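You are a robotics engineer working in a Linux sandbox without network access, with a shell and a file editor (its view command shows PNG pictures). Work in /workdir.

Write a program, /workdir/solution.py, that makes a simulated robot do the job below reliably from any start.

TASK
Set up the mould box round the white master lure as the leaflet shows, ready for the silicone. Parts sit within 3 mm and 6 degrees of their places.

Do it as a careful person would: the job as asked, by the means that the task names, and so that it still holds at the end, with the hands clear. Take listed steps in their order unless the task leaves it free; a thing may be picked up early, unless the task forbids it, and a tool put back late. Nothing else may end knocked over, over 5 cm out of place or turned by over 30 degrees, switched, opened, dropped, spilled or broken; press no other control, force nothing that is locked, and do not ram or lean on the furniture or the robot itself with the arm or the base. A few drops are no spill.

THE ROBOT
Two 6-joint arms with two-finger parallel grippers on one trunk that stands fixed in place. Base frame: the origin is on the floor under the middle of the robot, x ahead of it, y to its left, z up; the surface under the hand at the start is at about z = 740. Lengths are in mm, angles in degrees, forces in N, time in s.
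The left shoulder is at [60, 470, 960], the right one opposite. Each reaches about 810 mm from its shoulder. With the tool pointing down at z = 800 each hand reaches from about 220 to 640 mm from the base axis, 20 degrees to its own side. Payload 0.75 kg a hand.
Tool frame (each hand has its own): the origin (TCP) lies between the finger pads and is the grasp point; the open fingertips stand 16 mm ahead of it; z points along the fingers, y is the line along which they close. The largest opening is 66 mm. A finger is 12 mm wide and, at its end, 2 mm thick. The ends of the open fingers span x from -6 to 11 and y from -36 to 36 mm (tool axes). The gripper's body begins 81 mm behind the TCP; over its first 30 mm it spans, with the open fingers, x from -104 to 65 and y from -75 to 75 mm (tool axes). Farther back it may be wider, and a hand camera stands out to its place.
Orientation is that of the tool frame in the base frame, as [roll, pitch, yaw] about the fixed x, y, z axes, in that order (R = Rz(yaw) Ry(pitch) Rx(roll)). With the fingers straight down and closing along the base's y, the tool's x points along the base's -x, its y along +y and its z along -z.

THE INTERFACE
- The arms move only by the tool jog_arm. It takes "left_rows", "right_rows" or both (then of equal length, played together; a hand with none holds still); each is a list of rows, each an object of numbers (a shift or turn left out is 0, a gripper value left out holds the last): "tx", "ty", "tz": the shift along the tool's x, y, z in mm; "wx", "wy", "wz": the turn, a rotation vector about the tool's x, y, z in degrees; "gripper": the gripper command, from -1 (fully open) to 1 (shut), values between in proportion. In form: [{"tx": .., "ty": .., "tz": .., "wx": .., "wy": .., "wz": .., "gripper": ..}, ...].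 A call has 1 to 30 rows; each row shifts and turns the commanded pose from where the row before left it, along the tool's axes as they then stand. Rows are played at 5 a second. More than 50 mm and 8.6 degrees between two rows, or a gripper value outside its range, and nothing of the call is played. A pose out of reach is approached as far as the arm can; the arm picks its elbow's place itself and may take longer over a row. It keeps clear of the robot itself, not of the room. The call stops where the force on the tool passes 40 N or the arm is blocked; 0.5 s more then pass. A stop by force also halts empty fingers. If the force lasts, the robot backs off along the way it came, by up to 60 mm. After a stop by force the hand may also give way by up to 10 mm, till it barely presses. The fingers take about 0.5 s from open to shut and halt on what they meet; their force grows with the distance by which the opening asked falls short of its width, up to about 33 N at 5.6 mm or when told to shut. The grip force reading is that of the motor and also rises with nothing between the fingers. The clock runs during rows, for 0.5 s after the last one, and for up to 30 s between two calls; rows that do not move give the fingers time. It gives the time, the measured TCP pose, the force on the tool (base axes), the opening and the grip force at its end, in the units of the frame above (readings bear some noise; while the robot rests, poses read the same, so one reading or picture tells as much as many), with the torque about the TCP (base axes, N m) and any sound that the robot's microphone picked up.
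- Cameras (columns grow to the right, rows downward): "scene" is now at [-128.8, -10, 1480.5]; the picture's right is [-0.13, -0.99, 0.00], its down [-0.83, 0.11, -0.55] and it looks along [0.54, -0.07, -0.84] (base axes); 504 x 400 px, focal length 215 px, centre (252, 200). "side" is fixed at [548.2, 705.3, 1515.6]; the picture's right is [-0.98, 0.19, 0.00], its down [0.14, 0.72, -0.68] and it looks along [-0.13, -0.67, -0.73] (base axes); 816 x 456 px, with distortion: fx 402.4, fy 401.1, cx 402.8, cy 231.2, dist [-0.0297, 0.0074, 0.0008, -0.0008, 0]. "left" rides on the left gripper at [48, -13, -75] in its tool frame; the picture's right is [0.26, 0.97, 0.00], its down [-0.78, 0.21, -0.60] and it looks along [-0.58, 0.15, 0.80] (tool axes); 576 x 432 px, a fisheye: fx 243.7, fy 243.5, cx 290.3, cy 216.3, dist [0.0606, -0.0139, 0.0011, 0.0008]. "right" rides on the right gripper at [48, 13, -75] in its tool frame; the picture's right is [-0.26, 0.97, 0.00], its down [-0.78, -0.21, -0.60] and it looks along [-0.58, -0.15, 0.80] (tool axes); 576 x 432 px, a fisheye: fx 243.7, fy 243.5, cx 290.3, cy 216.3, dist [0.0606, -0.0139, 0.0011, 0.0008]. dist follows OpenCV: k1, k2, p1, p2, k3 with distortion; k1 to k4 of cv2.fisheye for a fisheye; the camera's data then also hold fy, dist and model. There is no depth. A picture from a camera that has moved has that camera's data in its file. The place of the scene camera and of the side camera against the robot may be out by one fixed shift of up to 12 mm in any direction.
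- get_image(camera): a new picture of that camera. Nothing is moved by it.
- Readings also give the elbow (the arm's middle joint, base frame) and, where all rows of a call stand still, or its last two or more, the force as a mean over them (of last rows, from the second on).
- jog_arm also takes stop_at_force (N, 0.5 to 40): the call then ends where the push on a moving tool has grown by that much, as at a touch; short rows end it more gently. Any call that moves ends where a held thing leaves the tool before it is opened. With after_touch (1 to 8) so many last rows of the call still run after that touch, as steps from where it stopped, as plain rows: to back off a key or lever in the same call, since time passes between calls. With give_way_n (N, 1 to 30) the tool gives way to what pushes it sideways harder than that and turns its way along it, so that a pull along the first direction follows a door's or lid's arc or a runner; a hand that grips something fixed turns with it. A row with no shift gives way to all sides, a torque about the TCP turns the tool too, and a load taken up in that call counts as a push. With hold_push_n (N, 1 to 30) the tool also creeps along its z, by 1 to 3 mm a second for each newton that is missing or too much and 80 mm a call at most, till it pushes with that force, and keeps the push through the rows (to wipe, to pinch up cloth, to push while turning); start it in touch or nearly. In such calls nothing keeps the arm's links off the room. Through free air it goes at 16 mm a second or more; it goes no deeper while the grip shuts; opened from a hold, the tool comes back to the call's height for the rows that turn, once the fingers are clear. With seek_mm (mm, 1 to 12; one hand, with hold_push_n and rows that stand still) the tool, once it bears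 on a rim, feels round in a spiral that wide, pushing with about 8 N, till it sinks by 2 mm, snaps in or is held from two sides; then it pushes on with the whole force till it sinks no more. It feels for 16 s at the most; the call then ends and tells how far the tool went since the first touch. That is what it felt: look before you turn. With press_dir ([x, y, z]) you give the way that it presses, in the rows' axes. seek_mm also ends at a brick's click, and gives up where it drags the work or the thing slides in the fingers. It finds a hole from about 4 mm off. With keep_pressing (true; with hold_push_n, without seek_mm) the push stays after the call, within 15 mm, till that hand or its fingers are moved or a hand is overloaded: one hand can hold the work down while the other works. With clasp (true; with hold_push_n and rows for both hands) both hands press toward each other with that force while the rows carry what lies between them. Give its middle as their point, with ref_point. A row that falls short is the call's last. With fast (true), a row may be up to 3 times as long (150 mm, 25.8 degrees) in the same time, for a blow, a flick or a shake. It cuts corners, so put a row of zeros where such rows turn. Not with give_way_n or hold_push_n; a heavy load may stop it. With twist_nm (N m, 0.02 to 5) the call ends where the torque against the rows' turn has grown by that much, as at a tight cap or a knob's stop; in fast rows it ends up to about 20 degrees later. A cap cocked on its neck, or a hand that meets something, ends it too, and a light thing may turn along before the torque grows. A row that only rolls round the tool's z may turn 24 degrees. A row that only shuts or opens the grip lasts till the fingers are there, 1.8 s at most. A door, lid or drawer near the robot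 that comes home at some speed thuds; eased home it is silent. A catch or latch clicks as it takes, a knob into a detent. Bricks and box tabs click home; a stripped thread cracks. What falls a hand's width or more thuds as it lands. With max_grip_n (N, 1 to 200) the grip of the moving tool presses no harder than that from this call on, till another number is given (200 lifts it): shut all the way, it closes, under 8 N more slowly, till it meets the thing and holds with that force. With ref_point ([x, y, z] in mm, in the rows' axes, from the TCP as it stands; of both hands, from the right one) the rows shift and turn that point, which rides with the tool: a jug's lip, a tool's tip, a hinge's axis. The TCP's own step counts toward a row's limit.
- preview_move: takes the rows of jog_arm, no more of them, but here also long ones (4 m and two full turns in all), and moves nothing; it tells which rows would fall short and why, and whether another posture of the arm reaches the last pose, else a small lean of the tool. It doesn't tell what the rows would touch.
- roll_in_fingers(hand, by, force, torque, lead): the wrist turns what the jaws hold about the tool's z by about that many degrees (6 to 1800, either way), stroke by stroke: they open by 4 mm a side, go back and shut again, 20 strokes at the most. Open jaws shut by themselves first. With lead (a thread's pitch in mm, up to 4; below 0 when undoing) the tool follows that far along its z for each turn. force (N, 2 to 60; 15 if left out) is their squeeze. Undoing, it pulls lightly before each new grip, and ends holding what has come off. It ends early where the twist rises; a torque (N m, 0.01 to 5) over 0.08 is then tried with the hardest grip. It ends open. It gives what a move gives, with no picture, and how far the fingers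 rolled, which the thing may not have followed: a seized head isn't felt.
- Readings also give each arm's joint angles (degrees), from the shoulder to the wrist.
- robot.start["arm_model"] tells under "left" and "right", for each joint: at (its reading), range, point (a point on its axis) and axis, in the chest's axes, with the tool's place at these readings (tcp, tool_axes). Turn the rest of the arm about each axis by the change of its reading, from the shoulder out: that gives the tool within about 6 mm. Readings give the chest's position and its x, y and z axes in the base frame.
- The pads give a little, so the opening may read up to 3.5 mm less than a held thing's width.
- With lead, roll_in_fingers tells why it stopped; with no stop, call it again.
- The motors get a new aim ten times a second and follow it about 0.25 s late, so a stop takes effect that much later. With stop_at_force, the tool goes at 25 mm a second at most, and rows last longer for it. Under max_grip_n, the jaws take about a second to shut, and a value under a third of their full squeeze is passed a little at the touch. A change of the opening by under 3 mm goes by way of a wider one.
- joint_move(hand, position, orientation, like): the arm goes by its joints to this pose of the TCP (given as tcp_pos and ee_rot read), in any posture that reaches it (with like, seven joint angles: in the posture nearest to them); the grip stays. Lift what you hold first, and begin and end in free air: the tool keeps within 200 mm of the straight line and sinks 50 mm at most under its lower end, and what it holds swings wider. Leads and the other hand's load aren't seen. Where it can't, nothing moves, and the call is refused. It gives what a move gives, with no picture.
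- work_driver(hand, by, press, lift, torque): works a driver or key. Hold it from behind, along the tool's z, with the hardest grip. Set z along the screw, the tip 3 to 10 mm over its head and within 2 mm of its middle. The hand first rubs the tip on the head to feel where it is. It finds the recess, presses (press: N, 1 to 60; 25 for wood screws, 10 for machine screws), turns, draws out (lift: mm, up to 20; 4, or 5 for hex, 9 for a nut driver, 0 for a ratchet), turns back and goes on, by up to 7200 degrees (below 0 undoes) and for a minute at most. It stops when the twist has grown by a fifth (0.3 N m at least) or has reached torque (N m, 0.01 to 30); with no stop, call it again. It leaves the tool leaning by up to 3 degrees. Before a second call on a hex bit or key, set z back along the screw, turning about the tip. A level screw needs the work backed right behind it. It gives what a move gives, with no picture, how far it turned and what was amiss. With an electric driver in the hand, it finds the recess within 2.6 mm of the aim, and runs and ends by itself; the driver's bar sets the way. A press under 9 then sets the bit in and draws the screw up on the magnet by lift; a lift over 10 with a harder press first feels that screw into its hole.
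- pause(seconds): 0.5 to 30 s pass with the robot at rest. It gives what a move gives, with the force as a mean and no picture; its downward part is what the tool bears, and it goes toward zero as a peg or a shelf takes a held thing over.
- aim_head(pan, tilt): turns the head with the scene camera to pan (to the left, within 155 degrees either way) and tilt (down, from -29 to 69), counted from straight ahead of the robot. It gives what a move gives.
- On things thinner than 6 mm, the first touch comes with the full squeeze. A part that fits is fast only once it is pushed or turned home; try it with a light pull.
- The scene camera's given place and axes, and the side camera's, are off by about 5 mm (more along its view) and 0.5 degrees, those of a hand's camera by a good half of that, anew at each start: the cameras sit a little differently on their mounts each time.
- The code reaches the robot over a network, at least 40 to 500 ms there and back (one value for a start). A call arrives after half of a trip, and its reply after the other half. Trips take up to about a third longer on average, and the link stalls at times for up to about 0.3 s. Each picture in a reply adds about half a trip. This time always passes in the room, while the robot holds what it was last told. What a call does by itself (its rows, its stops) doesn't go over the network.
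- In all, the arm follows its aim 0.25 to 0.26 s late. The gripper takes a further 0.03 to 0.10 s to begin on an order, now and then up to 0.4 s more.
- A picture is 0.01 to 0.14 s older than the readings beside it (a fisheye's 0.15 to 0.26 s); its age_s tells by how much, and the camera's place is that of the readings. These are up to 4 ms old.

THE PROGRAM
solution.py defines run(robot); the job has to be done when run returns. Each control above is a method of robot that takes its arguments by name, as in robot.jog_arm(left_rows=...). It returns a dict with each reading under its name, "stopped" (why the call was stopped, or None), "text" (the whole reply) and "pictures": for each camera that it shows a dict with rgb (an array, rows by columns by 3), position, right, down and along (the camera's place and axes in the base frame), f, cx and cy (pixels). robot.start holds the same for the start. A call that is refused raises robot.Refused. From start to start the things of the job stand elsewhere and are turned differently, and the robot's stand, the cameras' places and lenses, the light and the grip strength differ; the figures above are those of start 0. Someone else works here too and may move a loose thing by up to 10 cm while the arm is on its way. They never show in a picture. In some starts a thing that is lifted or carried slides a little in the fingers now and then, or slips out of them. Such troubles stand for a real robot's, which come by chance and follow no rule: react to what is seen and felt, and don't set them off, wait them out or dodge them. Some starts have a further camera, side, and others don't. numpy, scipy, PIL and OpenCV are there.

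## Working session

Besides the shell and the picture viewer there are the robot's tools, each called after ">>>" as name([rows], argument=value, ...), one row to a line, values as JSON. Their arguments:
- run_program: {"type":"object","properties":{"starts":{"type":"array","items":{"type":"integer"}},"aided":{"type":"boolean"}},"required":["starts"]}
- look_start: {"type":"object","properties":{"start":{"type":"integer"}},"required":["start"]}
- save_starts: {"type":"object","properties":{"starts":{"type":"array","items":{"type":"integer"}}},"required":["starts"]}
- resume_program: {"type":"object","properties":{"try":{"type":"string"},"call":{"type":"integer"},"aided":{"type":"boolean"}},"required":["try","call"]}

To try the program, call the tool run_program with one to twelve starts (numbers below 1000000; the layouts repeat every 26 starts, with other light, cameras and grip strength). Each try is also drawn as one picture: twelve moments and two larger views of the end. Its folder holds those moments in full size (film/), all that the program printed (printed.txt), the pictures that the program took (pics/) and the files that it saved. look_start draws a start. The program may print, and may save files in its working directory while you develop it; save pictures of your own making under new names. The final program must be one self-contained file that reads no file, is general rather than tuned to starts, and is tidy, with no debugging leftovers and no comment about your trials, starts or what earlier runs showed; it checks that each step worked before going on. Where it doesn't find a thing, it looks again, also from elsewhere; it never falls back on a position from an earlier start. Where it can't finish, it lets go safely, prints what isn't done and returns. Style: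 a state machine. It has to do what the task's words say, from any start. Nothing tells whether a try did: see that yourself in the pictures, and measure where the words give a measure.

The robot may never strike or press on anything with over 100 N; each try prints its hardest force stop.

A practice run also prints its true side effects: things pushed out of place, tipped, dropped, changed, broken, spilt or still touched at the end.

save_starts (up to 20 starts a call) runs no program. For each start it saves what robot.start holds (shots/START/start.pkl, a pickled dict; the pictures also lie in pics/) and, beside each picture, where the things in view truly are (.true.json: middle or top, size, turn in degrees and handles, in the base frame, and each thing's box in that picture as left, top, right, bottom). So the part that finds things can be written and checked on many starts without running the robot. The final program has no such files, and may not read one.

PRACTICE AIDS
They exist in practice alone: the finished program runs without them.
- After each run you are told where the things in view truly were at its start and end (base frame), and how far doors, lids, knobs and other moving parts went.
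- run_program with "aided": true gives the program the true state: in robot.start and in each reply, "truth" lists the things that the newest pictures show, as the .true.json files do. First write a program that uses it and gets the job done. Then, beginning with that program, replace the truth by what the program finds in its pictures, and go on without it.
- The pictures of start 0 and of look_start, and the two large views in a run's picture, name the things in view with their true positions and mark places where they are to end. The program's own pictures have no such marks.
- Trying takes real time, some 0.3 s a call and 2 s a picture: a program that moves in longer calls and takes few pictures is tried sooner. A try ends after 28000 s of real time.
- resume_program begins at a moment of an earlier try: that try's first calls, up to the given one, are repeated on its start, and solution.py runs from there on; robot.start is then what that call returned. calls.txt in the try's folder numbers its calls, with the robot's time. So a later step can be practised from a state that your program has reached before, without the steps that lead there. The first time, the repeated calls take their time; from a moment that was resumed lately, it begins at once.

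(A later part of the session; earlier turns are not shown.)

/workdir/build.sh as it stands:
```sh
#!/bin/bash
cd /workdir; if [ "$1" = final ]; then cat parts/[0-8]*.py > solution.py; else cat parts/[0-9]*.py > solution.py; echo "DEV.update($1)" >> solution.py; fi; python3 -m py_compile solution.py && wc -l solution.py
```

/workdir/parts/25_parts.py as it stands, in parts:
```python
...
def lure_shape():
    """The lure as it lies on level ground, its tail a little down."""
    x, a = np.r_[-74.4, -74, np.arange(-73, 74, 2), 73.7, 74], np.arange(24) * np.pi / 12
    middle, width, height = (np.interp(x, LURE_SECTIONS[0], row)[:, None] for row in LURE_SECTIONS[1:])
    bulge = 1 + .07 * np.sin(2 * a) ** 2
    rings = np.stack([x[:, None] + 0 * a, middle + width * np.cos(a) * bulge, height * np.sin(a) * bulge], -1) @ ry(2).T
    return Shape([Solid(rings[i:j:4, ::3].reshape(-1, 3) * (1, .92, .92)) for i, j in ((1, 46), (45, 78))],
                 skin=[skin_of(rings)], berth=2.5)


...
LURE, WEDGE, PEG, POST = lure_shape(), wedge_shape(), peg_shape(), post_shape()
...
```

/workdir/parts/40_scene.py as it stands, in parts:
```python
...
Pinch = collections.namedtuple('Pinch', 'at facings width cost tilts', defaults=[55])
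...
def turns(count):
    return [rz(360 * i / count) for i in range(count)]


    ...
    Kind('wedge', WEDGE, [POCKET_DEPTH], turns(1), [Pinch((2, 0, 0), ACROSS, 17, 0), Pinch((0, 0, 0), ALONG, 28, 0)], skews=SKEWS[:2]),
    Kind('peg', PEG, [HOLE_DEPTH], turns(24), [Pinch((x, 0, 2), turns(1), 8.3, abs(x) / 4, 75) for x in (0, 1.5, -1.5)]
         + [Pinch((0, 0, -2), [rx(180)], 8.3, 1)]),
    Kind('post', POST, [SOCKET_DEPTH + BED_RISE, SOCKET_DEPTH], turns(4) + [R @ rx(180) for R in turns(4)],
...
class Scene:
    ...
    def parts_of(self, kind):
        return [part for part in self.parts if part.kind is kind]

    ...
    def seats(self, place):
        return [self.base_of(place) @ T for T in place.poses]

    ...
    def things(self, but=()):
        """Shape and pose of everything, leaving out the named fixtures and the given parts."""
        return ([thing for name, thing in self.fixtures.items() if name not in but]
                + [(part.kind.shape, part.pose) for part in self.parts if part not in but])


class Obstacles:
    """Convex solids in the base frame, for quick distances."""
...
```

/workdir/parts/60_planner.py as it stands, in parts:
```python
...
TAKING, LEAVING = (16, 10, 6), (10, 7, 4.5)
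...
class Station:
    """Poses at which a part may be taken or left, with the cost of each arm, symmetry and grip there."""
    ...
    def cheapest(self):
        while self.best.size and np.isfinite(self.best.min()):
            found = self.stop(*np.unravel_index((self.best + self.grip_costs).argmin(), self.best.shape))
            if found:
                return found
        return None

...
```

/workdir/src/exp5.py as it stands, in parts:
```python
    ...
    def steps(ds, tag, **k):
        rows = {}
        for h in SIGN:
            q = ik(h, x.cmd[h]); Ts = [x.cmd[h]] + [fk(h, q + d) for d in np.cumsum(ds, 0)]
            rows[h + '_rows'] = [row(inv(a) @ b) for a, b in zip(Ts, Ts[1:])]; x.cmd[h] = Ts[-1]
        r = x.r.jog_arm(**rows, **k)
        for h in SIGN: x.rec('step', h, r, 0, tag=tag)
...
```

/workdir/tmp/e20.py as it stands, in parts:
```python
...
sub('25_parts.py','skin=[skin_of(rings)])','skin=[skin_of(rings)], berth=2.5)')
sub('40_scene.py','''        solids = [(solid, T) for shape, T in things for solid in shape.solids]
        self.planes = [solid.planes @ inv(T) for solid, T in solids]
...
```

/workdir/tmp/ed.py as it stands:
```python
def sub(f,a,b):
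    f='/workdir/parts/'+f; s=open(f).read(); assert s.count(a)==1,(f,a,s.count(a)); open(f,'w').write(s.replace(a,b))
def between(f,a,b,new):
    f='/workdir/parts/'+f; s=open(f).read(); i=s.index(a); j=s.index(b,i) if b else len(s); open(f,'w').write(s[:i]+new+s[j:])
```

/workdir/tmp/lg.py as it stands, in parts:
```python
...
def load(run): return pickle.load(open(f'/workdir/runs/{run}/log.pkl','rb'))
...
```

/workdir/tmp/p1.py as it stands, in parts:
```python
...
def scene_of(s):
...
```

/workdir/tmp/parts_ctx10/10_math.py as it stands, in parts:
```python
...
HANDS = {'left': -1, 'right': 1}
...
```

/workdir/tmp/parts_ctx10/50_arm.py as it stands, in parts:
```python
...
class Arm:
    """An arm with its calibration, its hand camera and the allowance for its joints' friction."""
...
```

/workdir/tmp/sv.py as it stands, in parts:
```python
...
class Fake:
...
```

```bash
cd /workdir/tmp && cat > p3.py <<'EOF'
from p1 import *
st=pickle.load(open('/workdir/shots/0/start.pkl','rb')); arms=[Arm(Fake(st),h) for h in HANDS]
for s in map(int,sys.argv[1:]):
  for flip in (0,1):
    sc=scene_of(s)
    for places in sc.steps[:3]:
        k=places[0].kind; p=sc.parts_of(k)[0]; p.pose=sc.seats(places[0])[flip*(k.name=='bed')]; p.place=places[0]; places[0].part=p
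    out=[]
    for berth in (0,1.5,2.5):
        LURE.berth=berth; row=[]
        for pl in sc.steps[3]:
            S=Station(pl.kind,sc.seats(pl),arms,Obstacles(sc.things()),LEAVING); x=S.cheapest()
            row.append('%.1f'%S.best.min() if x else 'X')
        out.append(' '.join(row))
    print(s,flip,' | '.join(out),flush=True)
EOF
timeout 500 python3 p3.py $(seq 0 25)
```

```text
0 0 0.0 0.0 0.0 0.0 | 0.0 0.0 0.0 0.0 | 0.0 0.0 0.0 0.0
0 1 0.0 0.0 0.0 0.0 | 0.0 0.0 0.0 0.0 | 0.0 0.0 0.0 0.0
1 0 0.0 0.0 0.0 0.0 | 0.0 0.0 0.0 0.0 | 0.0 0.0 0.0 0.0
1 1 0.1 0.0 0.0 0.0 | 0.1 0.0 0.0 0.0 | 0.1 0.0 0.0 0.0
2 0 0.0 0.0 0.0 0.0 | 0.0 0.0 0.0 0.0 | 0.0 0.0 0.0 0.0
2 1 0.0 0.0 0.0 0.0 | 0.0 0.0 0.0 0.0 | 0.0 0.0 0.0 0.0
3 0 0.0 0.0 0.1 0.7 | 0.0 0.0 0.1 0.7 | 0.0 0.0 0.1 0.7
3 1 1.1 0.1 0.0 0.0 | 1.5 0.1 0.0 0.0 | 1.9 0.1 0.0 0.0
4 0 0.3 0.1 0.0 0.0 | 0.4 0.1 0.0 0.0 | 0.6 0.3 0.0 0.0
4 1 0.0 0.0 0.1 0.2 | 0.0 0.0 0.1 0.2 | 0.0 0.0 0.1 0.2
5 0 0.0 0.0 0.0 0.0 | 0.0 0.0 0.0 0.0 | 0.0 0.0 0.0 0.0
5 1 0.0 0.0 0.0 0.0 | 0.0 0.0 0.0 0.0 | 0.0 0.0 0.0 0.0
6 0 1.2 0.6 0.0 0.0 | 1.5 0.6 0.0 0.0 | 1.9 0.6 0.0 0.0
6 1 0.0 0.0 0.4 0.9 | 0.0 0.0 0.4 0.9 | 0.0 0.0 0.4 0.9
7 0 0.4 0.0 0.0 0.0 | 0.5 0.0 0.0 0.0 | 0.9 0.0 0.0 0.0
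7 1 0.0 0.0 0.1 0.2 | 0.0 0.0 0.1 0.2 | 0.0 0.0 0.1 0.2
8 0 0.3 0.0 0.0 0.0 | 0.4 0.0 0.0 0.0 | 0.8 0.0 0.0 0.0
8 1 0.0 0.0 0.0 0.2 | 0.0 0.0 0.0 0.2 | 0.0 0.0 0.0 0.2
9 0 0.0 0.0 0.2 0.0 | 0.0 0.0 0.2 0.0 | 0.0 0.0 0.2 0.0
9 1 0.0 0.2 0.0 0.0 | 0.0 0.2 0.0 0.0 | 0.0 0.2 0.0 0.0
10 0 0.0 0.0 0.2 0.1 | 0.0 0.0 0.2 0.1 | 0.0 0.0 0.2 0.1
10 1 0.1 0.2 0.0 0.0 | 0.5 0.2 0.0 0.0 | 0.5 0.3 0.0 0.0
11 0 1.6 0.3 0.0 0.0 | 2.0 0.3 0.0 0.0 | 2.4 0.3 0.0 0.0
11 1 0.0 0.0 0.6 1.2 | 0.0 0.0 0.6 1.2 | 0.0 0.0 0.6 1.2
12 0 0.0 0.0 1.3 0.4 | 0.0 0.0 1.3 0.4 | 0.0 0.0 1.3 0.4
12 1 0.6 1.4 0.0 0.0 | 0.6 1.4 0.0 0.0 | 0.7 1.5 0.0 0.0
13 0 0.4 0.1 0.0 0.0 | 0.5 0.1 0.0 0.0 | 0.7 0.1 0.0 0.0
13 1 0.0 0.0 0.1 0.3 | 0.0 0.0 0.1 0.3 | 0.0 0.0 0.1 0.3
14 0 0.2 0.0 0.0 0.0 | 0.2 0.0 0.0 0.0 | 0.3 0.0 0.0 0.0
14 1 0.0 0.0 0.0 0.1 | 0.0 0.0 0.0 0.1 | 0.0 0.0 0.0 0.1
15 0 0.0 0.0 0.1 0.2 | 0.0 0.0 0.1 0.2 | 0.0 0.0 0.1 0.2
15 1 0.6 0.1 0.0 0.0 | 0.7 0.1 0.0 0.0 | 1.1 0.1 0.0 0.0
16 0 0.1 0.0 0.0 0.0 | 0.1 0.0 0.0 0.0 | 0.4 0.0 0.0 0.0
16 1 0.0 0.0 0.0 0.1 | 0.0 0.0 0.0 0.1 | 0.0 0.0 0.0 0.1
17 0 0.1 0.6 0.0 0.0 | 0.1 0.6 0.0 0.0 | 0.1 0.6 0.0 0.0
17 1 0.0 0.0 0.5 0.1 | 0.0 0.0 0.5 0.1 | 0.0 0.0 0.5 0.1
18 0 1.9 0.3 0.1 0.0 | 2.7 0.3 0.1 0.0 | 3.7 0.3 0.1 0.0
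18 1 0.0 0.0 0.5 1.3 | 0.0 0.0 0.5 1.3 | 0.0 0.0 0.5 1.3
19 0 0.8 0.1 0.0 0.0 | 1.1 0.1 0.0 0.0 | 1.5 0.1 0.0 0.0
19 1 0.0 0.0 0.1 0.3 | 0.0 0.0 0.1 0.3 | 0.0 0.0 0.1 0.3
20 0 0.0 0.0 0.0 0.0 | 0.0 0.0 0.0 0.0 | 0.0 0.0 0.0 0.0
20 1 0.0 0.0 0.0 0.0 | 0.0 0.0 0.0 0.0 | 0.0 0.0 0.0 0.0
21 0 0.1 0.6 0.0 0.0 | 0.1 0.6 0.0 0.0 | 0.1 0.6 0.0 0.0
21 1 0.0 0.0 0.4 0.1 | 0.0 0.0 0.4 0.1 | 0.0 0.0 0.4 0.1
22 0 0.7 0.2 0.0 0.0 | 0.7 0.2 0.0 0.0 | 1.1 0.4 0.0 0.0
22 1 0.0 0.0 0.1 0.6 | 0.0 0.0 0.1 0.6 | 0.0 0.0 0.1 0.6
23 0 1.0 0.1 0.0 0.0 | 1.3 0.1 0.0 0.0 | 1.7 0.1 0.0 0.0
23 1 0.0 0.0 0.2 0.6 | 0.0 0.0 0.2 0.6 | 0.0 0.0 0.2 0.6
24 0 0.0 0.0 2.0 2.7 | 0.0 0.0 2.0 2.7 | 0.0 0.0 2.0 2.7
24 1 6.7 1.9 0.0 0.0 | X 1.9 0.0 0.0 | X 1.9 0.0 0.0
25 0 0.5 0.1 0.0 0.0 | 0.6 0.1 0.0 0.0 | 0.8 0.1 0.0 0.0
25 1 0.0 0.0 0.1 0.4 | 0.0 0.0 0.1 0.4 | 0.0 0.0 0.1 0.4
```

```bash
cd /workdir/tmp && cat > e21.py <<'EOF'
from ed import *
sub('40_scene.py','''[Pinch((x, 0, 2), turns(1), 8.3, abs(x) / 4, 75) for x in (0, 1.5, -1.5)]
''','''[Pinch((x, 0, z), turns(1), 8.3, abs(x) / 4 + (z - 2) / 2, 75) for x, z in ((0, 2), (1.5, 2), (-1.5, 2), (0, 5))]
''')
EOF
python3 e21.py; timeout 500 python3 p3.py 24 18 11 3 6
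```

```text
24 0 0.0 0.0 0.8 1.1 | 0.0 0.0 0.8 1.1 | 0.0 0.0 0.8 1.1
24 1 4.2 0.8 0.0 0.0 | 6.5 0.8 0.0 0.0 | X 0.8 0.0 0.0
18 0 0.8 0.3 0.1 0.0 | 1.6 0.3 0.1 0.0 | 2.5 0.3 0.1 0.0
18 1 0.0 0.0 0.3 0.6 | 0.0 0.0 0.3 0.6 | 0.0 0.0 0.3 0.6
11 0 0.5 0.3 0.0 0.0 | 0.8 0.3 0.0 0.0 | 1.3 0.3 0.0 0.0
11 1 0.0 0.0 0.3 0.5 | 0.0 0.0 0.3 0.5 | 0.0 0.0 0.3 0.5
3 0 0.0 0.0 0.1 0.4 | 0.0 0.0 0.1 0.4 | 0.0 0.0 0.1 0.4
3 1 0.3 0.1 0.0 0.0 | 0.4 0.1 0.0 0.0 | 0.8 0.1 0.0 0.0
6 0 0.4 0.3 0.0 0.0 | 0.4 0.3 0.0 0.0 | 0.8 0.3 0.0 0.0
6 1 0.0 0.0 0.3 0.4 | 0.0 0.0 0.3 0.4 | 0.0 0.0 0.3 0.4
```

```bash
cd /workdir && sed -i 's/berth=2.5)/berth=1.5)/' parts/25_parts.py && ./build.sh "limit=1700" && grep -n "p6[5-9]\b" runs/019_start48/log.txt | cut -c1-200; grep -n "p6[0-4]\b" runs/019_start70/log.txt | cut -c1-200; python3 tmp/ev.py 019_start48 67 68 r=45 size=420 cols=2
```

```text
2401 solution.py
94: 448.5 c231 CHECK peg CHOOSE p65 0.81/46 TRUE [-2.6 -0.3 -0.1] t0
96: 458.2 c234 APPROACH GRASP p66 0.89/40 [744.7 225.9 750.0] [744.0, 224.0, 750.0]
97: 468.5 c243 GRASP p68 hold [  3.0   0.2  -2.5  -0.0 -22.8   0.1] 0.54/34 0.69,0.71,0.70,0.86,0.48,0.84, SLID o7.2 F 32.8
99: 474.2 c245     look p69 hold [  3.0   0.1  -2.6   0.0 -22.6  -0.1] 0.75/32 0.81,0.72, o7.2
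100: 481.8 c250 SET_DOWN CHECK p69
74: 442.4 c201   obs p60 [-4.1 -1.3 40.1  0.2  0.9  0.0] 0.97/117 hold [-0.9  0.1 -0.3 -0.0  0.2  0.0] 0.36/24 0.42,0.43,0.48,0.38,0.35,0.53, o7.4 TRUE [-3.8 -0.3 40.0] t179
75: 445.3 c203   obs p61 [ 0.3  0.7 15.1  0.4  0.3  0.0] 0.99/149 hold [-0.9  0.0 -0.3  0.1  0.0  0.1] 0.33/24 0.42,0.48,0.50,0.43,0.46,0.39, o7.4 TRUE [ 0.2  1.7 15.0] t180
78: 455.4 c209   obs p62 [  1.9  -2.6  -0.8 -42.7 -25.0   0.1] 0.99/146 hold [-2.1 -0.3  2.9 -0.0 49.3  0.0] 0.27/20 0.35,0.45,0.42,0.49,0.71,0.45, SLID o7.4 TRUE [ 0.2 -0.3  0.0] t179
80: 461.8 c212 CHECK peg EXAMINE p63 0.73/36 TRUE [ 0.2 -0.3  0.0] t180
81: 474.8 c216     chamfer p64 -0.18 a9 d119 TRUE [0.7 0.6 0.1] t180
```

View /workdir/tmp/a.png

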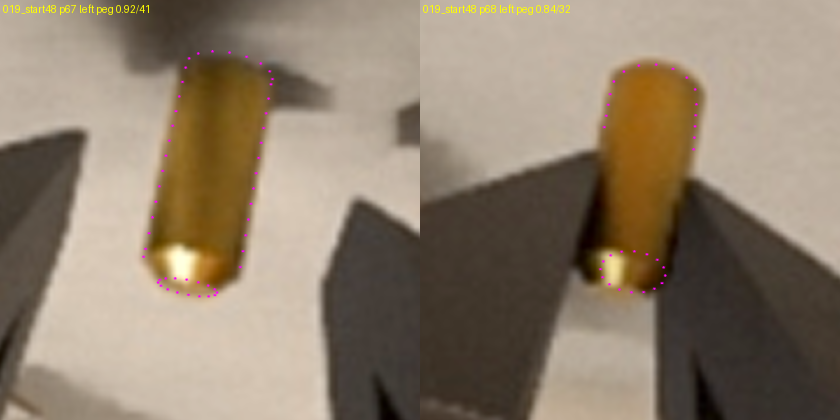

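```bash
cd /workdir && sed -n 88,125p runs/019_start48/log.txt | cut -c1-200; cat tmp/tr.py; python3 tmp/tr.py 019_start48 peg 225 262 | cut -c1-200 | tail -30
```

```text
 416.0 c211 CHOOSE peg [532.9 103.9 759.3] -> [-79.0 -19.0] l tilt10 o24[0 0 2] SPOT [383.7 -43.6 750.5]  cpu 76
 426.4 c214 APPROACH GRASP p61 0.89/48 [532.9 103.8 759.2] [532.0, 103.0, 759.0]
 437.1 c223 GRASP p63 hold [-1.4  0.1 -2.1 -0.0 -1.0  0.0] 0.82/23 0.97,0.88, o7.5 F 33.3
 440.9 c224 CARRY SET_DOWN l tilt9 o18[-1  0  0] [383.7 -43.6 750.5] 
 440.9 c225     look p64 hold [-1.5  0.1 -2.1 -0.1 -1.2  0.0] 0.74/23 0.82,0.88, o7.5
 448.5 c230 SET_DOWN CHECK p64
 448.5 c231 CHECK peg CHOOSE p65 0.81/46 TRUE [-2.6 -0.3 -0.1] t0
 448.5 c231 CHOOSE peg [745.1 226.0 750.4] -> [ 66.2 -19.0] l tilt45 o24[0 0 2]   cpu 80
 458.2 c234 APPROACH GRASP p66 0.89/40 [744.7 225.9 750.0] [744.0, 224.0, 750.0]
 468.5 c243 GRASP p68 hold [  3.0   0.2  -2.5  -0.0 -22.8   0.1] 0.54/34 0.69,0.71,0.70,0.86,0.48,0.84, SLID o7.2 F 32.8
 474.2 c244 CARRY SET_DOWN l tilt22 o18[4 0 1] [562.5  59.4 750.5] 
 474.2 c245     look p69 hold [  3.0   0.1  -2.6   0.0 -22.6  -0.1] 0.75/32 0.81,0.72, o7.2
 481.8 c250 SET_DOWN CHECK p69
 481.8 c251 CHECK peg CHOOSE p70 0.00/0 TRUE [-1.1 -1.7  0.9] t90
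 481.8 c251 CHOOSE peg [572.2  54.2 744.3] -> [66.2 19.0] l tilt-33 o14[-2  0  2]   cpu 90
 498.5 c255 APPROACH GRASP p71 0.69/42 [572.9  53.6 744.2] [572.0, 53.0, 745.0]
 510.7 c264 GRASP p73 hold [-0.6  0.1  0.3 -0.0 -0.3  0.0] 0.53/23 0.65,0.69,0.75,0.57,0.68,0.76, o7.2 F 33.2
 522.6 c266 CARRY SET_DOWN l tilt-30 o18[-2  0  2] [431.0 373.4 744.4] 
 522.6 c267     look p74 hold [-1.1  0.0  0.0 -0.0 -0.4  0.0] 0.50/22 0.72,0.69,0.59,0.60,0.59,0.74, o7.2
 530.7 c272 SET_DOWN CHECK p74
 530.7 c273 CHECK peg CHOOSE p75 0.88/42 TRUE [-0.4 -1.3  0.0] t90
 530.7 c273 CHOOSE peg [430.5 372.8 744.2] -> [ 66.2 -19.0] l tilt-45 o24[-2  0  2]   cpu 100
 540.6 c276 APPROACH GRASP p76 0.87/42 [430.3 372.9 742.9] [431.0, 372.0, 744.0]
 551.1 c285 GRASP p78 hold [ 1.3  0.4  1.6 -0.2  0.0  0.1] 0.65/32 0.65,0.72, o7.5 F 32.9
 557.6 c287   obs p79 [-3.9  0.3 41.8 -0.1  0.7  0.0] 0.90/451 hold [-0.1  0.3  0.8 -0.2  0.3  0.2] 0.71/31 0.71,0.63, o7.5 TRUE [-6.9  0.5 40.0] t179
 559.8 c289   obs p80 [-3.2  1.7  8.7  0.5  0.8  0.0] 0.77/469 hold [ 2.8  0.2  2.5 -0.0  0.1 -0.0] 0.50/25 0.50,0.50,0.55,0.46,0.44,0.59, o7.5 TRUE [-4.9  1.5 11.0] t178
 562.9 c290     hover [ 0.2  0.3 11.0  0.2 -0.0  0.0]
 565.0 c292     sink  [-0.2  0.3 -0.9 -0.1 -0.1 -0.0] F [-6.7, 9.7, 4.3]
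 565.0 c293   obs p81 [ 0.1 -0.5  1.1  0.3  0.4  0.0] 0.79/355 hold [ 1.1  0.0  1.8 -0.0  0.2 -0.0] 0.85/14 0.87,0.88, o7.5 TRUE [-1.9 -0.5  2.0] t179
 569.4 c296   judge peg True 0.79/31 [-0.1  0.2 -0.2 -0.2 -0.1 -0.0] [ 0.2 -0.2] 0.91/447 TRUE [-0.9 -0.5  0.0] t180
 569.4 c296 CHECK peg EXAMINE p82 0.79/31 TRUE [-0.9 -0.5  0.0] t180
 580.3 c299     chamfer p83 -0.28 a8 d119 TRUE [ 1.0 -1.1 -0.1] t180
 580.3 c299 EXAMINE CHOOSE p83
 580.3 c299 CHOOSE peg [550.8 -52.7 778.2] -> [ 66.2 -19.0] r tilt-40 o24[ 0  0 -2] SPOT [ 372.5 -148.2  744.4]  cpu 111
 592.2 c301 APPROACH GRASP p84 0.72/30 [549.8 -53.0 778.2] [549.0, -53.0, 778.0]
 603.0 c310 GRASP p86 hold [0.6 0.1 1.2 0.1 0.4 0.1] 0.69/13 0.85,0.92, o7.5 F 32.5
 611.5 c312 CARRY SET_DOWN r tilt50 o18[ 1  0 -3] [ 372.5 -148.2  744.4] 
 611.5 c313     look p87 hold [0.7 0.1 1.1 0.0 0.2 0.0] 0.70/14 0.57,0.83, o7.5
"""tr.py RUN name from to : truth of a part in the true plate frame per picture"""
import pickle,sys,numpy as np
np.set_printoptions(suppress=True,precision=1)
ev=pickle.load(open('/workdir/runs/%s/ev.pkl'%sys.argv[1],'rb')); last=None
for e in ev:
    if e[0]=='view' and int(sys.argv[3])<=e[1]<=int(sys.argv[4]):
        b=[t for t in e[-1] if t['name']=='mould plate']; s=''
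        for t in e[-1]:
            if sys.argv[2] in t['name'] and b:
                a=np.radians(b[0]['yaw']); d=np.array(t['centre'])-b[0]['centre']
                s+=' %s rel %s yaw %d t%d;'%(t['centre'],np.array([d[0]*np.cos(a)+d[1]*np.sin(a),-d[0]*np.sin(a)+d[1]*np.cos(a),d[2]]),t['yaw']-b[0]['yaw'],t['tilt'])
        if s and s!=last: print('p%d'%e[1],s); last=s
p225  [549.0, -54.0, 778.0] rel [-64.9  18.4  27. ] yaw 61 t0; [572.0, -196.0, 778.0] rel [78.9 18.9 27. ] yaw 104 t0; [512.0, -59.0, 778.0] rel [-65.8 -18.9  27. ] yaw 143 t0; [534.0, -203.0, 778.0] 
```

>>> run_program(starts=[26,27,28,30,31,34,35,63], aided=true)

```text
start 26: the program ran to its end; ended at 951 s after 572 calls; force stops 0; side effects: none; picture: runs/020_start26/film.png
truly, at the start (base frame, mm): mould plate middle [434.0, -88.0, 751.0], turned 149.0 degrees; parting bed middle [428.0, 194.0, 757.0], turned -38.0 degrees; master lure middle [657.0, 262.0, 749.0], turned -94.0 degrees; sprue wedge middle [520.0, 436.0, 750.0], turned -47.0 degrees; brass key peg middle [624.0, 387.0, 750.0], turned 13.0 degrees; brass key peg middle [286.0, 145.0, 750.0], turned -148.0 degrees; brass key peg middle [427.0, 386.0, 759.0], turned -154.0 degrees; brass key peg middle [612.0, -20.0, 750.0], turned 73.0 degrees; grooved corner post middle [275.0, -436.0, 771.0], turned -168.0 degrees; grooved corner post middle [651.0, -303.0, 750.0], turned -153.0 degrees; grooved corner post middle [329.0, -302.0, 780.0], turned -87.0 degrees; grooved corner post middle [659.0, -342.0, 771.0], turned 110.0 degrees; long mould wall middle [579.0, -389.0, 777.0], turned -83.0 degrees; long mould wall middle [515.0, -397.0, 777.0], turned -83.0 degrees; short mould wall middle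 [443.0, -351.0, 777.0], turned -83.0 degrees; short mould wall middle [457.0, -460.0, 777.0], turned -83.0 degrees
truly, at the end (base frame, mm): mould plate middle [435.0, -91.0, 751.0], turned 150.0 degrees; parting bed middle [435.0, -91.0, 768.0], turned 150.0 degrees; master lure middle [441.0, -97.0, 777.0], turned 149.0 degrees; sprue wedge middle [362.0, -49.0, 780.0], turned 149.0 degrees; brass key peg middle [368.0, -73.0, 778.0], turned -55.0 degrees; brass key peg middle [512.0, -114.0, 778.0], turned -165.0 degrees; brass key peg middle [387.0, -41.0, 778.0], turned 76.0 degrees; brass key peg middle [494.0, -147.0, 778.0], turned 130.0 degrees; grooved corner post middle [508.0, -171.0, 782.0], turned -121.0 degrees; grooved corner post middle [541.0, -115.0, 782.0], turned 60.0 degrees; grooved corner post middle [330.0, -67.0, 782.0], turned -31.0 degrees; grooved corner post middle [363.0, -11.0, 782.0], turned 150.0 degrees; long mould wall middle [452.0, -63.0, 788.0], turned 149.0 degrees; long mould wall middle [419.0, -119.0, 788.0], turned 150.0 degrees; short mould wall middle [525.0, -142.0, 788.0], turned -121.0 degrees; short mould wall middle [347.0, -38.0, 788.0], turned 60.0 degrees
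placed 15 clock 951.2 real 1362 cpu 126 pics 171 MB 367

start 27: the program ran to its end; ended at 1701 s after 830 calls; force stops 0; side effects: none; picture: runs/020_start27/film.png
truly, at the start (base frame, mm): mould plate middle [462.0, -120.0, 751.0], turned 92.0 degrees; parting bed middle [401.0, 276.0, 757.0], turned -100.0 degrees; master lure middle [718.0, 251.0, 749.0], turned 121.0 degrees; sprue wedge middle [449.0, 51.0, 750.0], turned -168.0 degrees; brass key peg middle [628.0, 366.0, 750.0], turned 6.0 degrees; brass key peg middle [530.0, 133.0, 759.0], turned 0.0 degrees; brass key peg middle [368.0, 354.0, 759.0], turned -96.0 degrees; brass key peg middle [457.0, 298.0, 759.0], turned -75.0 degrees; grooved corner post middle [459.0, -323.0, 780.0], turned -26.0 degrees; grooved corner post middle [386.0, -252.0, 753.0], turned 180.0 degrees; grooved corner post middle [633.0, -216.0, 771.0], turned -31.0 degrees; grooved corner post middle [498.0, -565.0, 750.0], turned 178.0 degrees; long mould wall middle [618.0, -413.0, 777.0], turned -90.0 degrees; long mould wall middle [553.0, -413.0, 777.0], turned -90.0 degrees; short mould wall middle [488.0, -358.0, 777.0], turned -90.0 degrees; short mould wall middle [488.0, -468.0, 777.0], turned -90.0 degrees
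truly, at the end (base frame, mm): mould plate middle [465.0, -122.0, 751.0], turned 91.0 degrees; parting bed middle [465.0, -122.0, 768.0], turned -89.0 degrees; master lure middle [466.0, -114.0, 777.0], turned -89.0 degrees; sprue wedge middle [466.0, -205.0, 780.0], turned -89.0 degrees; brass key peg middle [483.0, -43.0, 778.0], turned -117.0 degrees; brass key peg middle [445.0, -44.0, 778.0], turned -14.0 degrees; brass key peg middle [448.0, -188.0, 778.0], turned -102.0 degrees; brass key peg middle [485.0, -188.0, 778.0], turned -135.0 degrees; grooved corner post middle [498.0, -225.0, 782.0], turned -88.0 degrees; grooved corner post middle [431.0, -20.0, 782.0], turned -89.0 degrees; grooved corner post middle [435.0, -226.0, 782.0], turned 90.0 degrees; grooved corner post middle [494.0, -19.0, 782.0], turned 91.0 degrees; long mould wall middle [618.0, -419.0, 777.0], turned -90.0 degrees; long mould wall middle [433.0, -123.0, 788.0], turned -89.0 degrees; short mould wall middle [488.0, -358.0, 777.0], turned -90.0 degrees; short mould wall middle [488.0, -468.0, 777.0], turned -90.0 degrees
CHECK: the bed does not sit in its place
SEAT: the place is out of reach
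SEAT: the post would not go into its place
GRASP: the post was not gripped
GRASP: the post was not gripped
CHOOSE: no way was found to move the post
CHOOSE: no way was found to move the post
SEAT: the part is no longer in the fingers
GRASP: the part is no longer in the fingers
placed 12 clock 1700.9 real 2240 cpu 311 pics 238 MB 374

start 28: the program ran to its end; ended at 931 s after 583 calls; force stops 0; side effects: none; picture: runs/020_start28/film.png
truly, at the start (base frame, mm): mould plate middle [412.0, -71.0, 751.0], turned 124.0 degrees; parting bed middle [368.0, 267.0, 757.0], turned -90.0 degrees; master lure middle [687.0, 402.0, 749.0], turned -29.0 degrees; sprue wedge middle [289.0, 254.0, 750.0], turned -118.0 degrees; brass key peg middle [518.0, 100.0, 750.0], turned -151.0 degrees; brass key peg middle [611.0, 255.0, 750.0], turned -169.0 degrees; brass key peg middle [490.0, 175.0, 759.0], turned -31.0 degrees; brass key peg middle [607.0, 160.0, 750.0], turned -13.0 degrees; grooved corner post middle [578.0, -191.0, 771.0], turned 84.0 degrees; grooved corner post middle [610.0, -154.0, 771.0], turned -176.0 degrees; grooved corner post middle [659.0, -424.0, 750.0], turned 81.0 degrees; grooved corner post middle [467.0, -534.0, 750.0], turned 0.0 degrees; long mould wall middle [589.0, -364.0, 777.0], turned -92.0 degrees; long mould wall middle [524.0, -362.0, 777.0], turned -92.0 degrees; short mould wall middle [461.0, -305.0, 777.0], turned -92.0 degrees; short mould wall middle [458.0, -415.0, 777.0], turned -92.0 degrees
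truly, at the end (base frame, mm): mould plate middle [412.0, -71.0, 751.0], turned 124.0 degrees; parting bed middle [412.0, -71.0, 768.0], turned 124.0 degrees; master lure middle [415.0, -81.0, 777.0], turned 123.0 degrees; sprue wedge middle [364.0, -2.0, 780.0], turned 124.0 degrees; brass key peg middle [441.0, -146.0, 778.0], turned 164.0 degrees; brass key peg middle [358.0, -27.0, 778.0], turned 158.0 degrees; brass key peg middle [390.0, -5.0, 778.0], turned -59.0 degrees; brass key peg middle [472.0, -126.0, 778.0], turned 145.0 degrees; grooved corner post middle [497.0, -138.0, 782.0], turned 124.0 degrees; grooved corner post middle [381.0, 33.0, 782.0], turned -146.0 degrees; grooved corner post middle [443.0, -175.0, 782.0], turned 34.0 degrees; grooved corner post middle [328.0, -3.0, 782.0], turned 35.0 degrees; long mould wall middle [439.0, -53.0, 788.0], turned -56.0 degrees; long mould wall middle [385.0, -89.0, 788.0], turned -56.0 degrees; short mould wall middle [355.0, 15.0, 788.0], turned -146.0 degrees; short mould wall middle [470.0, -156.0, 788.0], turned -146.0 degrees
placed 15 clock 930.6 real 1362 cpu 124 pics 172 MB 377

start 30: the program ran to its end; ended at 1701 s after 996 calls; force stops 0; side effects: none; picture: runs/020_start30/film.png
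truly, at the start (base frame, mm): mould plate middle [496.0, -111.0, 751.0], turned -90.0 degrees; parting bed middle [405.0, 159.0, 757.0], turned 108.0 degrees; master lure middle [511.0, 365.0, 752.0], turned -42.0 degrees; sprue wedge middle [730.0, 339.0, 750.0], turned 156.0 degrees; brass key peg middle [648.0, 39.0, 750.0], turned 174.0 degrees; brass key peg middle [627.0, 275.0, 759.0], turned -128.0 degrees; brass key peg middle [611.0, -119.0, 750.0], turned 101.0 degrees; brass key peg middle [707.0, 235.0, 750.0], turned 104.0 degrees; grooved corner post middle [614.0, -210.0, 771.0], turned 88.0 degrees; grooved corner post middle [352.0, -142.0, 771.0], turned 118.0 degrees; grooved corner post middle [420.0, -241.0, 750.0], turned 11.0 degrees; grooved corner post middle [594.0, -491.0, 780.0], turned -71.0 degrees; long mould wall middle [624.0, -393.0, 777.0], turned -86.0 degrees; long mould wall middle [559.0, -398.0, 777.0], turned -86.0 degrees; short mould wall middle [490.0, -348.0, 777.0], turned -86.0 degrees; short mould wall middle [499.0, -458.0, 777.0], turned -86.0 degrees
truly, at the end (base frame, mm): mould plate middle [498.0, -110.0, 751.0], turned -90.0 degrees; parting bed middle [499.0, -110.0, 768.0], turned 90.0 degrees; master lure middle [497.0, -118.0, 777.0], turned 90.0 degrees; sprue wedge middle [499.0, -26.0, 780.0], turned 90.0 degrees; brass key peg middle [449.0, -177.0, 768.0], turned 45.0 degrees; brass key peg middle [480.0, -43.0, 778.0], turned 164.0 degrees; brass key peg middle [517.0, -189.0, 778.0], turned 149.0 degrees; brass key peg middle [519.0, -44.0, 778.0], turned 80.0 degrees; grooved corner post middle [466.0, -6.0, 782.0], turned 180.0 degrees; grooved corner post middle [530.0, -212.0, 782.0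], turned 90.0 degrees; grooved corner post middle [531.0, -6.0, 782.0], turned 90.0 degrees; grooved corner post middle [466.0, -212.0, 782.0], turned -91.0 degrees; long mould wall middle [531.0, -110.0, 788.0], turned -90.0 degrees; long mould wall middle [467.0, -108.0, 788.0], turned -90.0 degrees; short mould wall middle [489.0, -348.0, 777.0], turned -86.0 degrees; short mould wall middle [497.0, -458.0, 777.0], turned -86.0 degrees
SEAT: the place is out of reach
SEAT: the place is out of reach
SEAT: the hand was stopped
SET_DOWN: the part is no longer in the fingers
SEAT: the peg has slid in the fingers
SEAT: the long wall has slid in the fingers
SEAT: the long wall would not go into its place
placed 13 clock 1700.4 real 2496 cpu 217 pics 291 MB 375

start 31: the program ran to its end; ended at 956 s after 588 calls; force stops 0; side effects: none; picture: runs/020_start31/film.png
truly, at the start (base frame, mm): mould plate middle [346.0, -80.0, 751.0], turned -95.0 degrees; parting bed middle [366.0, 312.0, 757.0], turned 82.0 degrees; master lure middle [513.0, 129.0, 753.0], turned 113.0 degrees; sprue wedge middle [459.0, -92.0, 750.0], turned 119.0 degrees; brass key peg middle [574.0, 309.0, 759.0], turned 148.0 degrees; brass key peg middle [574.0, 358.0, 759.0], turned -169.0 degrees; brass key peg middle [610.0, 95.0, 750.0], turned 105.0 degrees; brass key peg middle [610.0, 143.0, 750.0], turned 157.0 degrees; grooved corner post middle [428.0, -520.0, 771.0], turned -174.0 degrees; grooved corner post middle [515.0, -124.0, 771.0], turned 73.0 degrees; grooved corner post middle [625.0, -196.0, 771.0], turned -68.0 degrees; grooved corner post middle [496.0, -449.0, 780.0], turned -53.0 degrees; long mould wall middle [597.0, -361.0, 777.0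], turned -90.0 degrees; long mould wall middle [532.0, -360.0, 777.0], turned -90.0 degrees; short mould wall middle [467.0, -305.0, 777.0], turned -90.0 degrees; short mould wall middle [467.0, -415.0, 777.0], turned -90.0 degrees
truly, at the end (base frame, mm): mould plate middle [346.0, -80.0, 751.0], turned -95.0 degrees; parting bed middle [346.0, -80.0, 768.0], turned -95.0 degrees; master lure middle [350.0, -72.0, 777.0], turned -96.0 degrees; sprue wedge middle [339.0, -163.0, 780.0], turned -96.0 degrees; brass key peg middle [372.0, -4.0, 778.0], turned 28.0 degrees; brass key peg middle [335.0, 0.0, 778.0], turned 174.0 degrees; brass key peg middle [359.0, -147.0, 778.0], turned 70.0 degrees; brass key peg middle [321.0, -145.0, 778.0], turned 141.0 degrees; grooved corner post middle [369.0, -186.0, 782.0], turned 176.0 degrees; grooved corner post middle [323.0, 26.0, 782.0], turned 84.0 degrees; grooved corner post middle [388.0, 20.0, 782.0], turned -4.0 degrees; grooved corner post middle [304.0, -180.0, 782.0], turned -6.0 degrees; long mould wall middle [378.0, -82.0, 788.0], turned -95.0 degrees; long mould wall middle [314.0, -78.0, 788.0], turned -95.0 degrees; short mould wall middle [356.0, 23.0, 788.0], turned 175.0 degrees; short mould wall middle [337.0, -183.0, 788.0], turned 175.0 degrees
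CARRY: the arm was stopped on its way
CHOOSE: no way was found to move the lure
SEAT: the place is out of reach
placed 15 clock 955.8 real 1375 cpu 145 pics 169 MB 379

start 34: the program ran to its end; ended at 1197 s after 681 calls; force stops 0; side effects: none; picture: runs/020_start34/film.png
truly, at the start (base frame, mm): mould plate middle [472.0, -35.0, 751.0], turned -93.0 degrees; parting bed middle [331.0, -25.0, 748.0], turned 75.0 degrees; master lure middle [430.0, 307.0, 758.0], turned -88.0 degrees; sprue wedge middle [374.0, 174.0, 759.0], turned -77.0 degrees; brass key peg middle [380.0, 120.0, 750.0], turned -20.0 degrees; brass key peg middle [355.0, 383.0, 759.0], turned 45.0 degrees; brass key peg middle [487.0, 225.0, 759.0], turned -155.0 degrees; brass key peg middle [457.0, 128.0, 750.0], turned 101.0 degrees; grooved corner post middle [599.0, -56.0, 771.0], turned 148.0 degrees; grooved corner post middle [575.0, -226.0, 771.0], turned 154.0 degrees; grooved corner post middle [408.0, -464.0, 780.0], turned 95.0 degrees; grooved corner post middle [481.0, -522.0, 750.0], turned 4.0 degrees; long mould wall middle [568.0, -363.0, 777.0], turned -90.0 degrees; long mould wall middle [503.0, -363.0, 777.0], turned -90.0 degrees; short mould wall middle [438.0, -308.0, 777.0], turned -90.0 degrees; short mould wall middle [438.0, -418.0, 777.0], turned -90.0 degrees
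truly, at the end (base frame, mm): mould plate middle [473.0, -35.0, 751.0], turned -93.0 degrees; parting bed middle [472.0, -34.0, 768.0], turned 87.0 degrees; master lure middle [469.0, -44.0, 777.0], turned 87.0 degrees; sprue wedge middle [477.0, 49.0, 780.0], turned 86.0 degrees; brass key peg middle [488.0, -109.0, 780.0], turned -10.0 degrees; brass key peg middle [496.0, 31.0, 778.0], turned -178.0 degrees; brass key peg middle [458.0, 32.0, 778.0], turned -168.0 degrees; brass key peg middle [449.0, -112.0, 778.0], turned 148.0 degrees; grooved corner post middle [446.0, 70.0, 782.0], turned 176.0 degrees; grooved corner post middle [499.0, -140.0, 782.0], turned -93.0 degrees; grooved corner post middle [510.0, 67.0, 782.0], turned -93.0 degrees; grooved corner post middle [434.0, -136.0, 782.0], turned -4.0 degrees; long mould wall middle [505.0, -35.0, 788.0], turned -93.0 degrees; long mould wall middle [441.0, -32.0, 788.0], turned -94.0 degrees; short mould wall middle [467.0, -138.0, 788.0], turned 177.0 degrees; short mould wall middle [478.0, 69.0, 788.0], turned -3.0 degrees
GRASP: the part is no longer in the fingers
CHOOSE: no way was found to move the post
SEAT: the post has slid in the fingers
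SEAT: the post has slid in the fingers
SEAT: the short wall has slid in the fingers
placed 15 clock 1197.3 real 1759 cpu 180 pics 196 MB 369

start 35: the program ran to its end; ended at 925 s after 561 calls; force stops 0; side effects: none; picture: runs/020_start35/film.png
truly, at the start (base frame, mm): mould plate middle [457.0, -42.0, 751.0], turned -30.0 degrees; parting bed middle [360.0, 293.0, 757.0], turned -104.0 degrees; master lure middle [462.0, 288.0, 758.0], turned -91.0 degrees; sprue wedge middle [698.0, 440.0, 750.0], turned -160.0 degrees; brass key peg middle [612.0, 359.0, 750.0], turned -153.0 degrees; brass key peg middle [645.0, 360.0, 750.0], turned -172.0 degrees; brass key peg middle [629.0, 237.0, 750.0], turned -154.0 degrees; brass key peg middle [576.0, 216.0, 759.0], turned 157.0 degrees; grooved corner post middle [267.0, -79.0, 771.0], turned 154.0 degrees; grooved corner post middle [672.0, -307.0, 750.0], turned 147.0 degrees; grooved corner post middle [291.0, -199.0, 771.0], turned 105.0 degrees; grooved corner post middle [310.0, -520.0, 771.0], turned 51.0 degrees; long mould wall middle [596.0, -340.0, 777.0], turned -94.0 degrees; long mould wall middle [531.0, -335.0, 777.0], turned -94.0 degrees; short mould wall middle [470.0, -276.0, 777.0], turned -94.0 degrees; short mould wall middle [463.0, -386.0, 777.0], turned -94.0 degrees
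truly, at the end (base frame, mm): mould plate middle [457.0, -43.0, 751.0], turned -29.0 degrees; parting bed middle [457.0, -42.0, 768.0], turned 151.0 degrees; master lure middle [464.0, -48.0, 777.0], turned 150.0 degrees; sprue wedge middle [384.0, 0.0, 780.0], turned 150.0 degrees; brass key peg middle [409.0, 7.0, 778.0], turned 83.0 degrees; brass key peg middle [536.0, -64.0, 778.0], turned -160.0 degrees; brass key peg middle [516.0, -97.0, 778.0], turned -177.0 degrees; brass key peg middle [390.0, -26.0, 778.0], turned 122.0 degrees; grooved corner post middle [384.0, 36.0, 782.0], turned 151.0 degrees; grooved corner post middle [563.0, -65.0, 782.0], turned 61.0 degrees; grooved corner post middle [531.0, -121.0, 782.0], turned 61.0 degrees; grooved corner post middle [352.0, -20.0, 782.0], turned 150.0 degrees; long mould wall middle [474.0, -15.0, 788.0], turned -30.0 degrees; long mould wall middle [442.0, -71.0, 788.0], turned 151.0 degrees; short mould wall middle [548.0, -93.0, 788.0], turned -120.0 degrees; short mould wall middle [368.0, 9.0, 788.0], turned -119.0 degrees
placed 15 clock 924.9 real 1350 cpu 115 pics 167 MB 368

start 63: the program ran to its end; ended at 927 s after 595 calls; force stops 0; side effects: none; picture: runs/020_start63/film.png
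truly, at the start (base frame, mm): mould plate middle [514.0, -61.0, 751.0], turned -95.0 degrees; parting bed middle [665.0, 291.0, 753.0], turned 55.0 degrees; master lure middle [468.0, 307.0, 758.0], turned -91.0 degrees; sprue wedge middle [357.0, 102.0, 750.0], turned 138.0 degrees; brass key peg middle [558.0, 404.0, 744.0], turned -1.0 degrees; brass key peg middle [377.0, 43.0, 750.0], turned 135.0 degrees; brass key peg middle [307.0, 99.0, 750.0], turned 31.0 degrees; brass key peg middle [583.0, 155.0, 759.0], turned -88.0 degrees; grooved corner post middle [359.0, -124.0, 771.0], turned 10.0 degrees; grooved corner post middle [353.0, -171.0, 771.0], turned 153.0 degrees; grooved corner post middle [654.0, -444.0, 750.0], turned -11.0 degrees; grooved corner post middle [546.0, -456.0, 780.0], turned -170.0 degrees; long mould wall middle [568.0, -392.0, 777.0], turned -82.0 degrees; long mould wall middle [503.0, -401.0, 777.0], turned -82.0 degrees; short mould wall middle [431.0, -356.0, 777.0], turned -82.0 degrees; short mould wall middle [447.0, -465.0, 777.0], turned -82.0 degrees
truly, at the end (base frame, mm): mould plate middle [514.0, -61.0, 751.0], turned -95.0 degrees; parting bed middle [514.0, -61.0, 768.0], turned 85.0 degrees; master lure middle [510.0, -71.0, 777.0], turned 85.0 degrees; sprue wedge middle [521.0, 21.0, 780.0], turned 85.0 degrees; brass key peg middle [501.0, 6.0, 778.0], turned -48.0 degrees; brass key peg middle [488.0, -139.0, 778.0], turned 124.0 degrees; brass key peg middle [525.0, -141.0, 778.0], turned -64.0 degrees; brass key peg middle [538.0, 3.0, 778.0], turned -132.0 degrees; grooved corner post middle [555.0, 39.0, 782.0], turned 85.0 degrees; grooved corner post middle [491.0, 45.0, 782.0], turned 85.0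 degrees; grooved corner post middle [537.0, -167.0, 782.0], turned 176.0 degrees; grooved corner post middle [473.0, -161.0, 782.0], turned 174.0 degrees; long mould wall middle [546.0, -63.0, 788.0], turned 85.0 degrees; long mould wall middle [482.0, -58.0, 788.0], turned 85.0 degrees; short mould wall middle [524.0, 42.0, 788.0], turned 175.0 degrees; short mould wall middle [506.0, -164.0, 788.0], turned -6.0 degrees
SEAT: the post has slid in the fingers
placed 15 clock 927.4 real 1386 cpu 118 pics 173 MB 366
```

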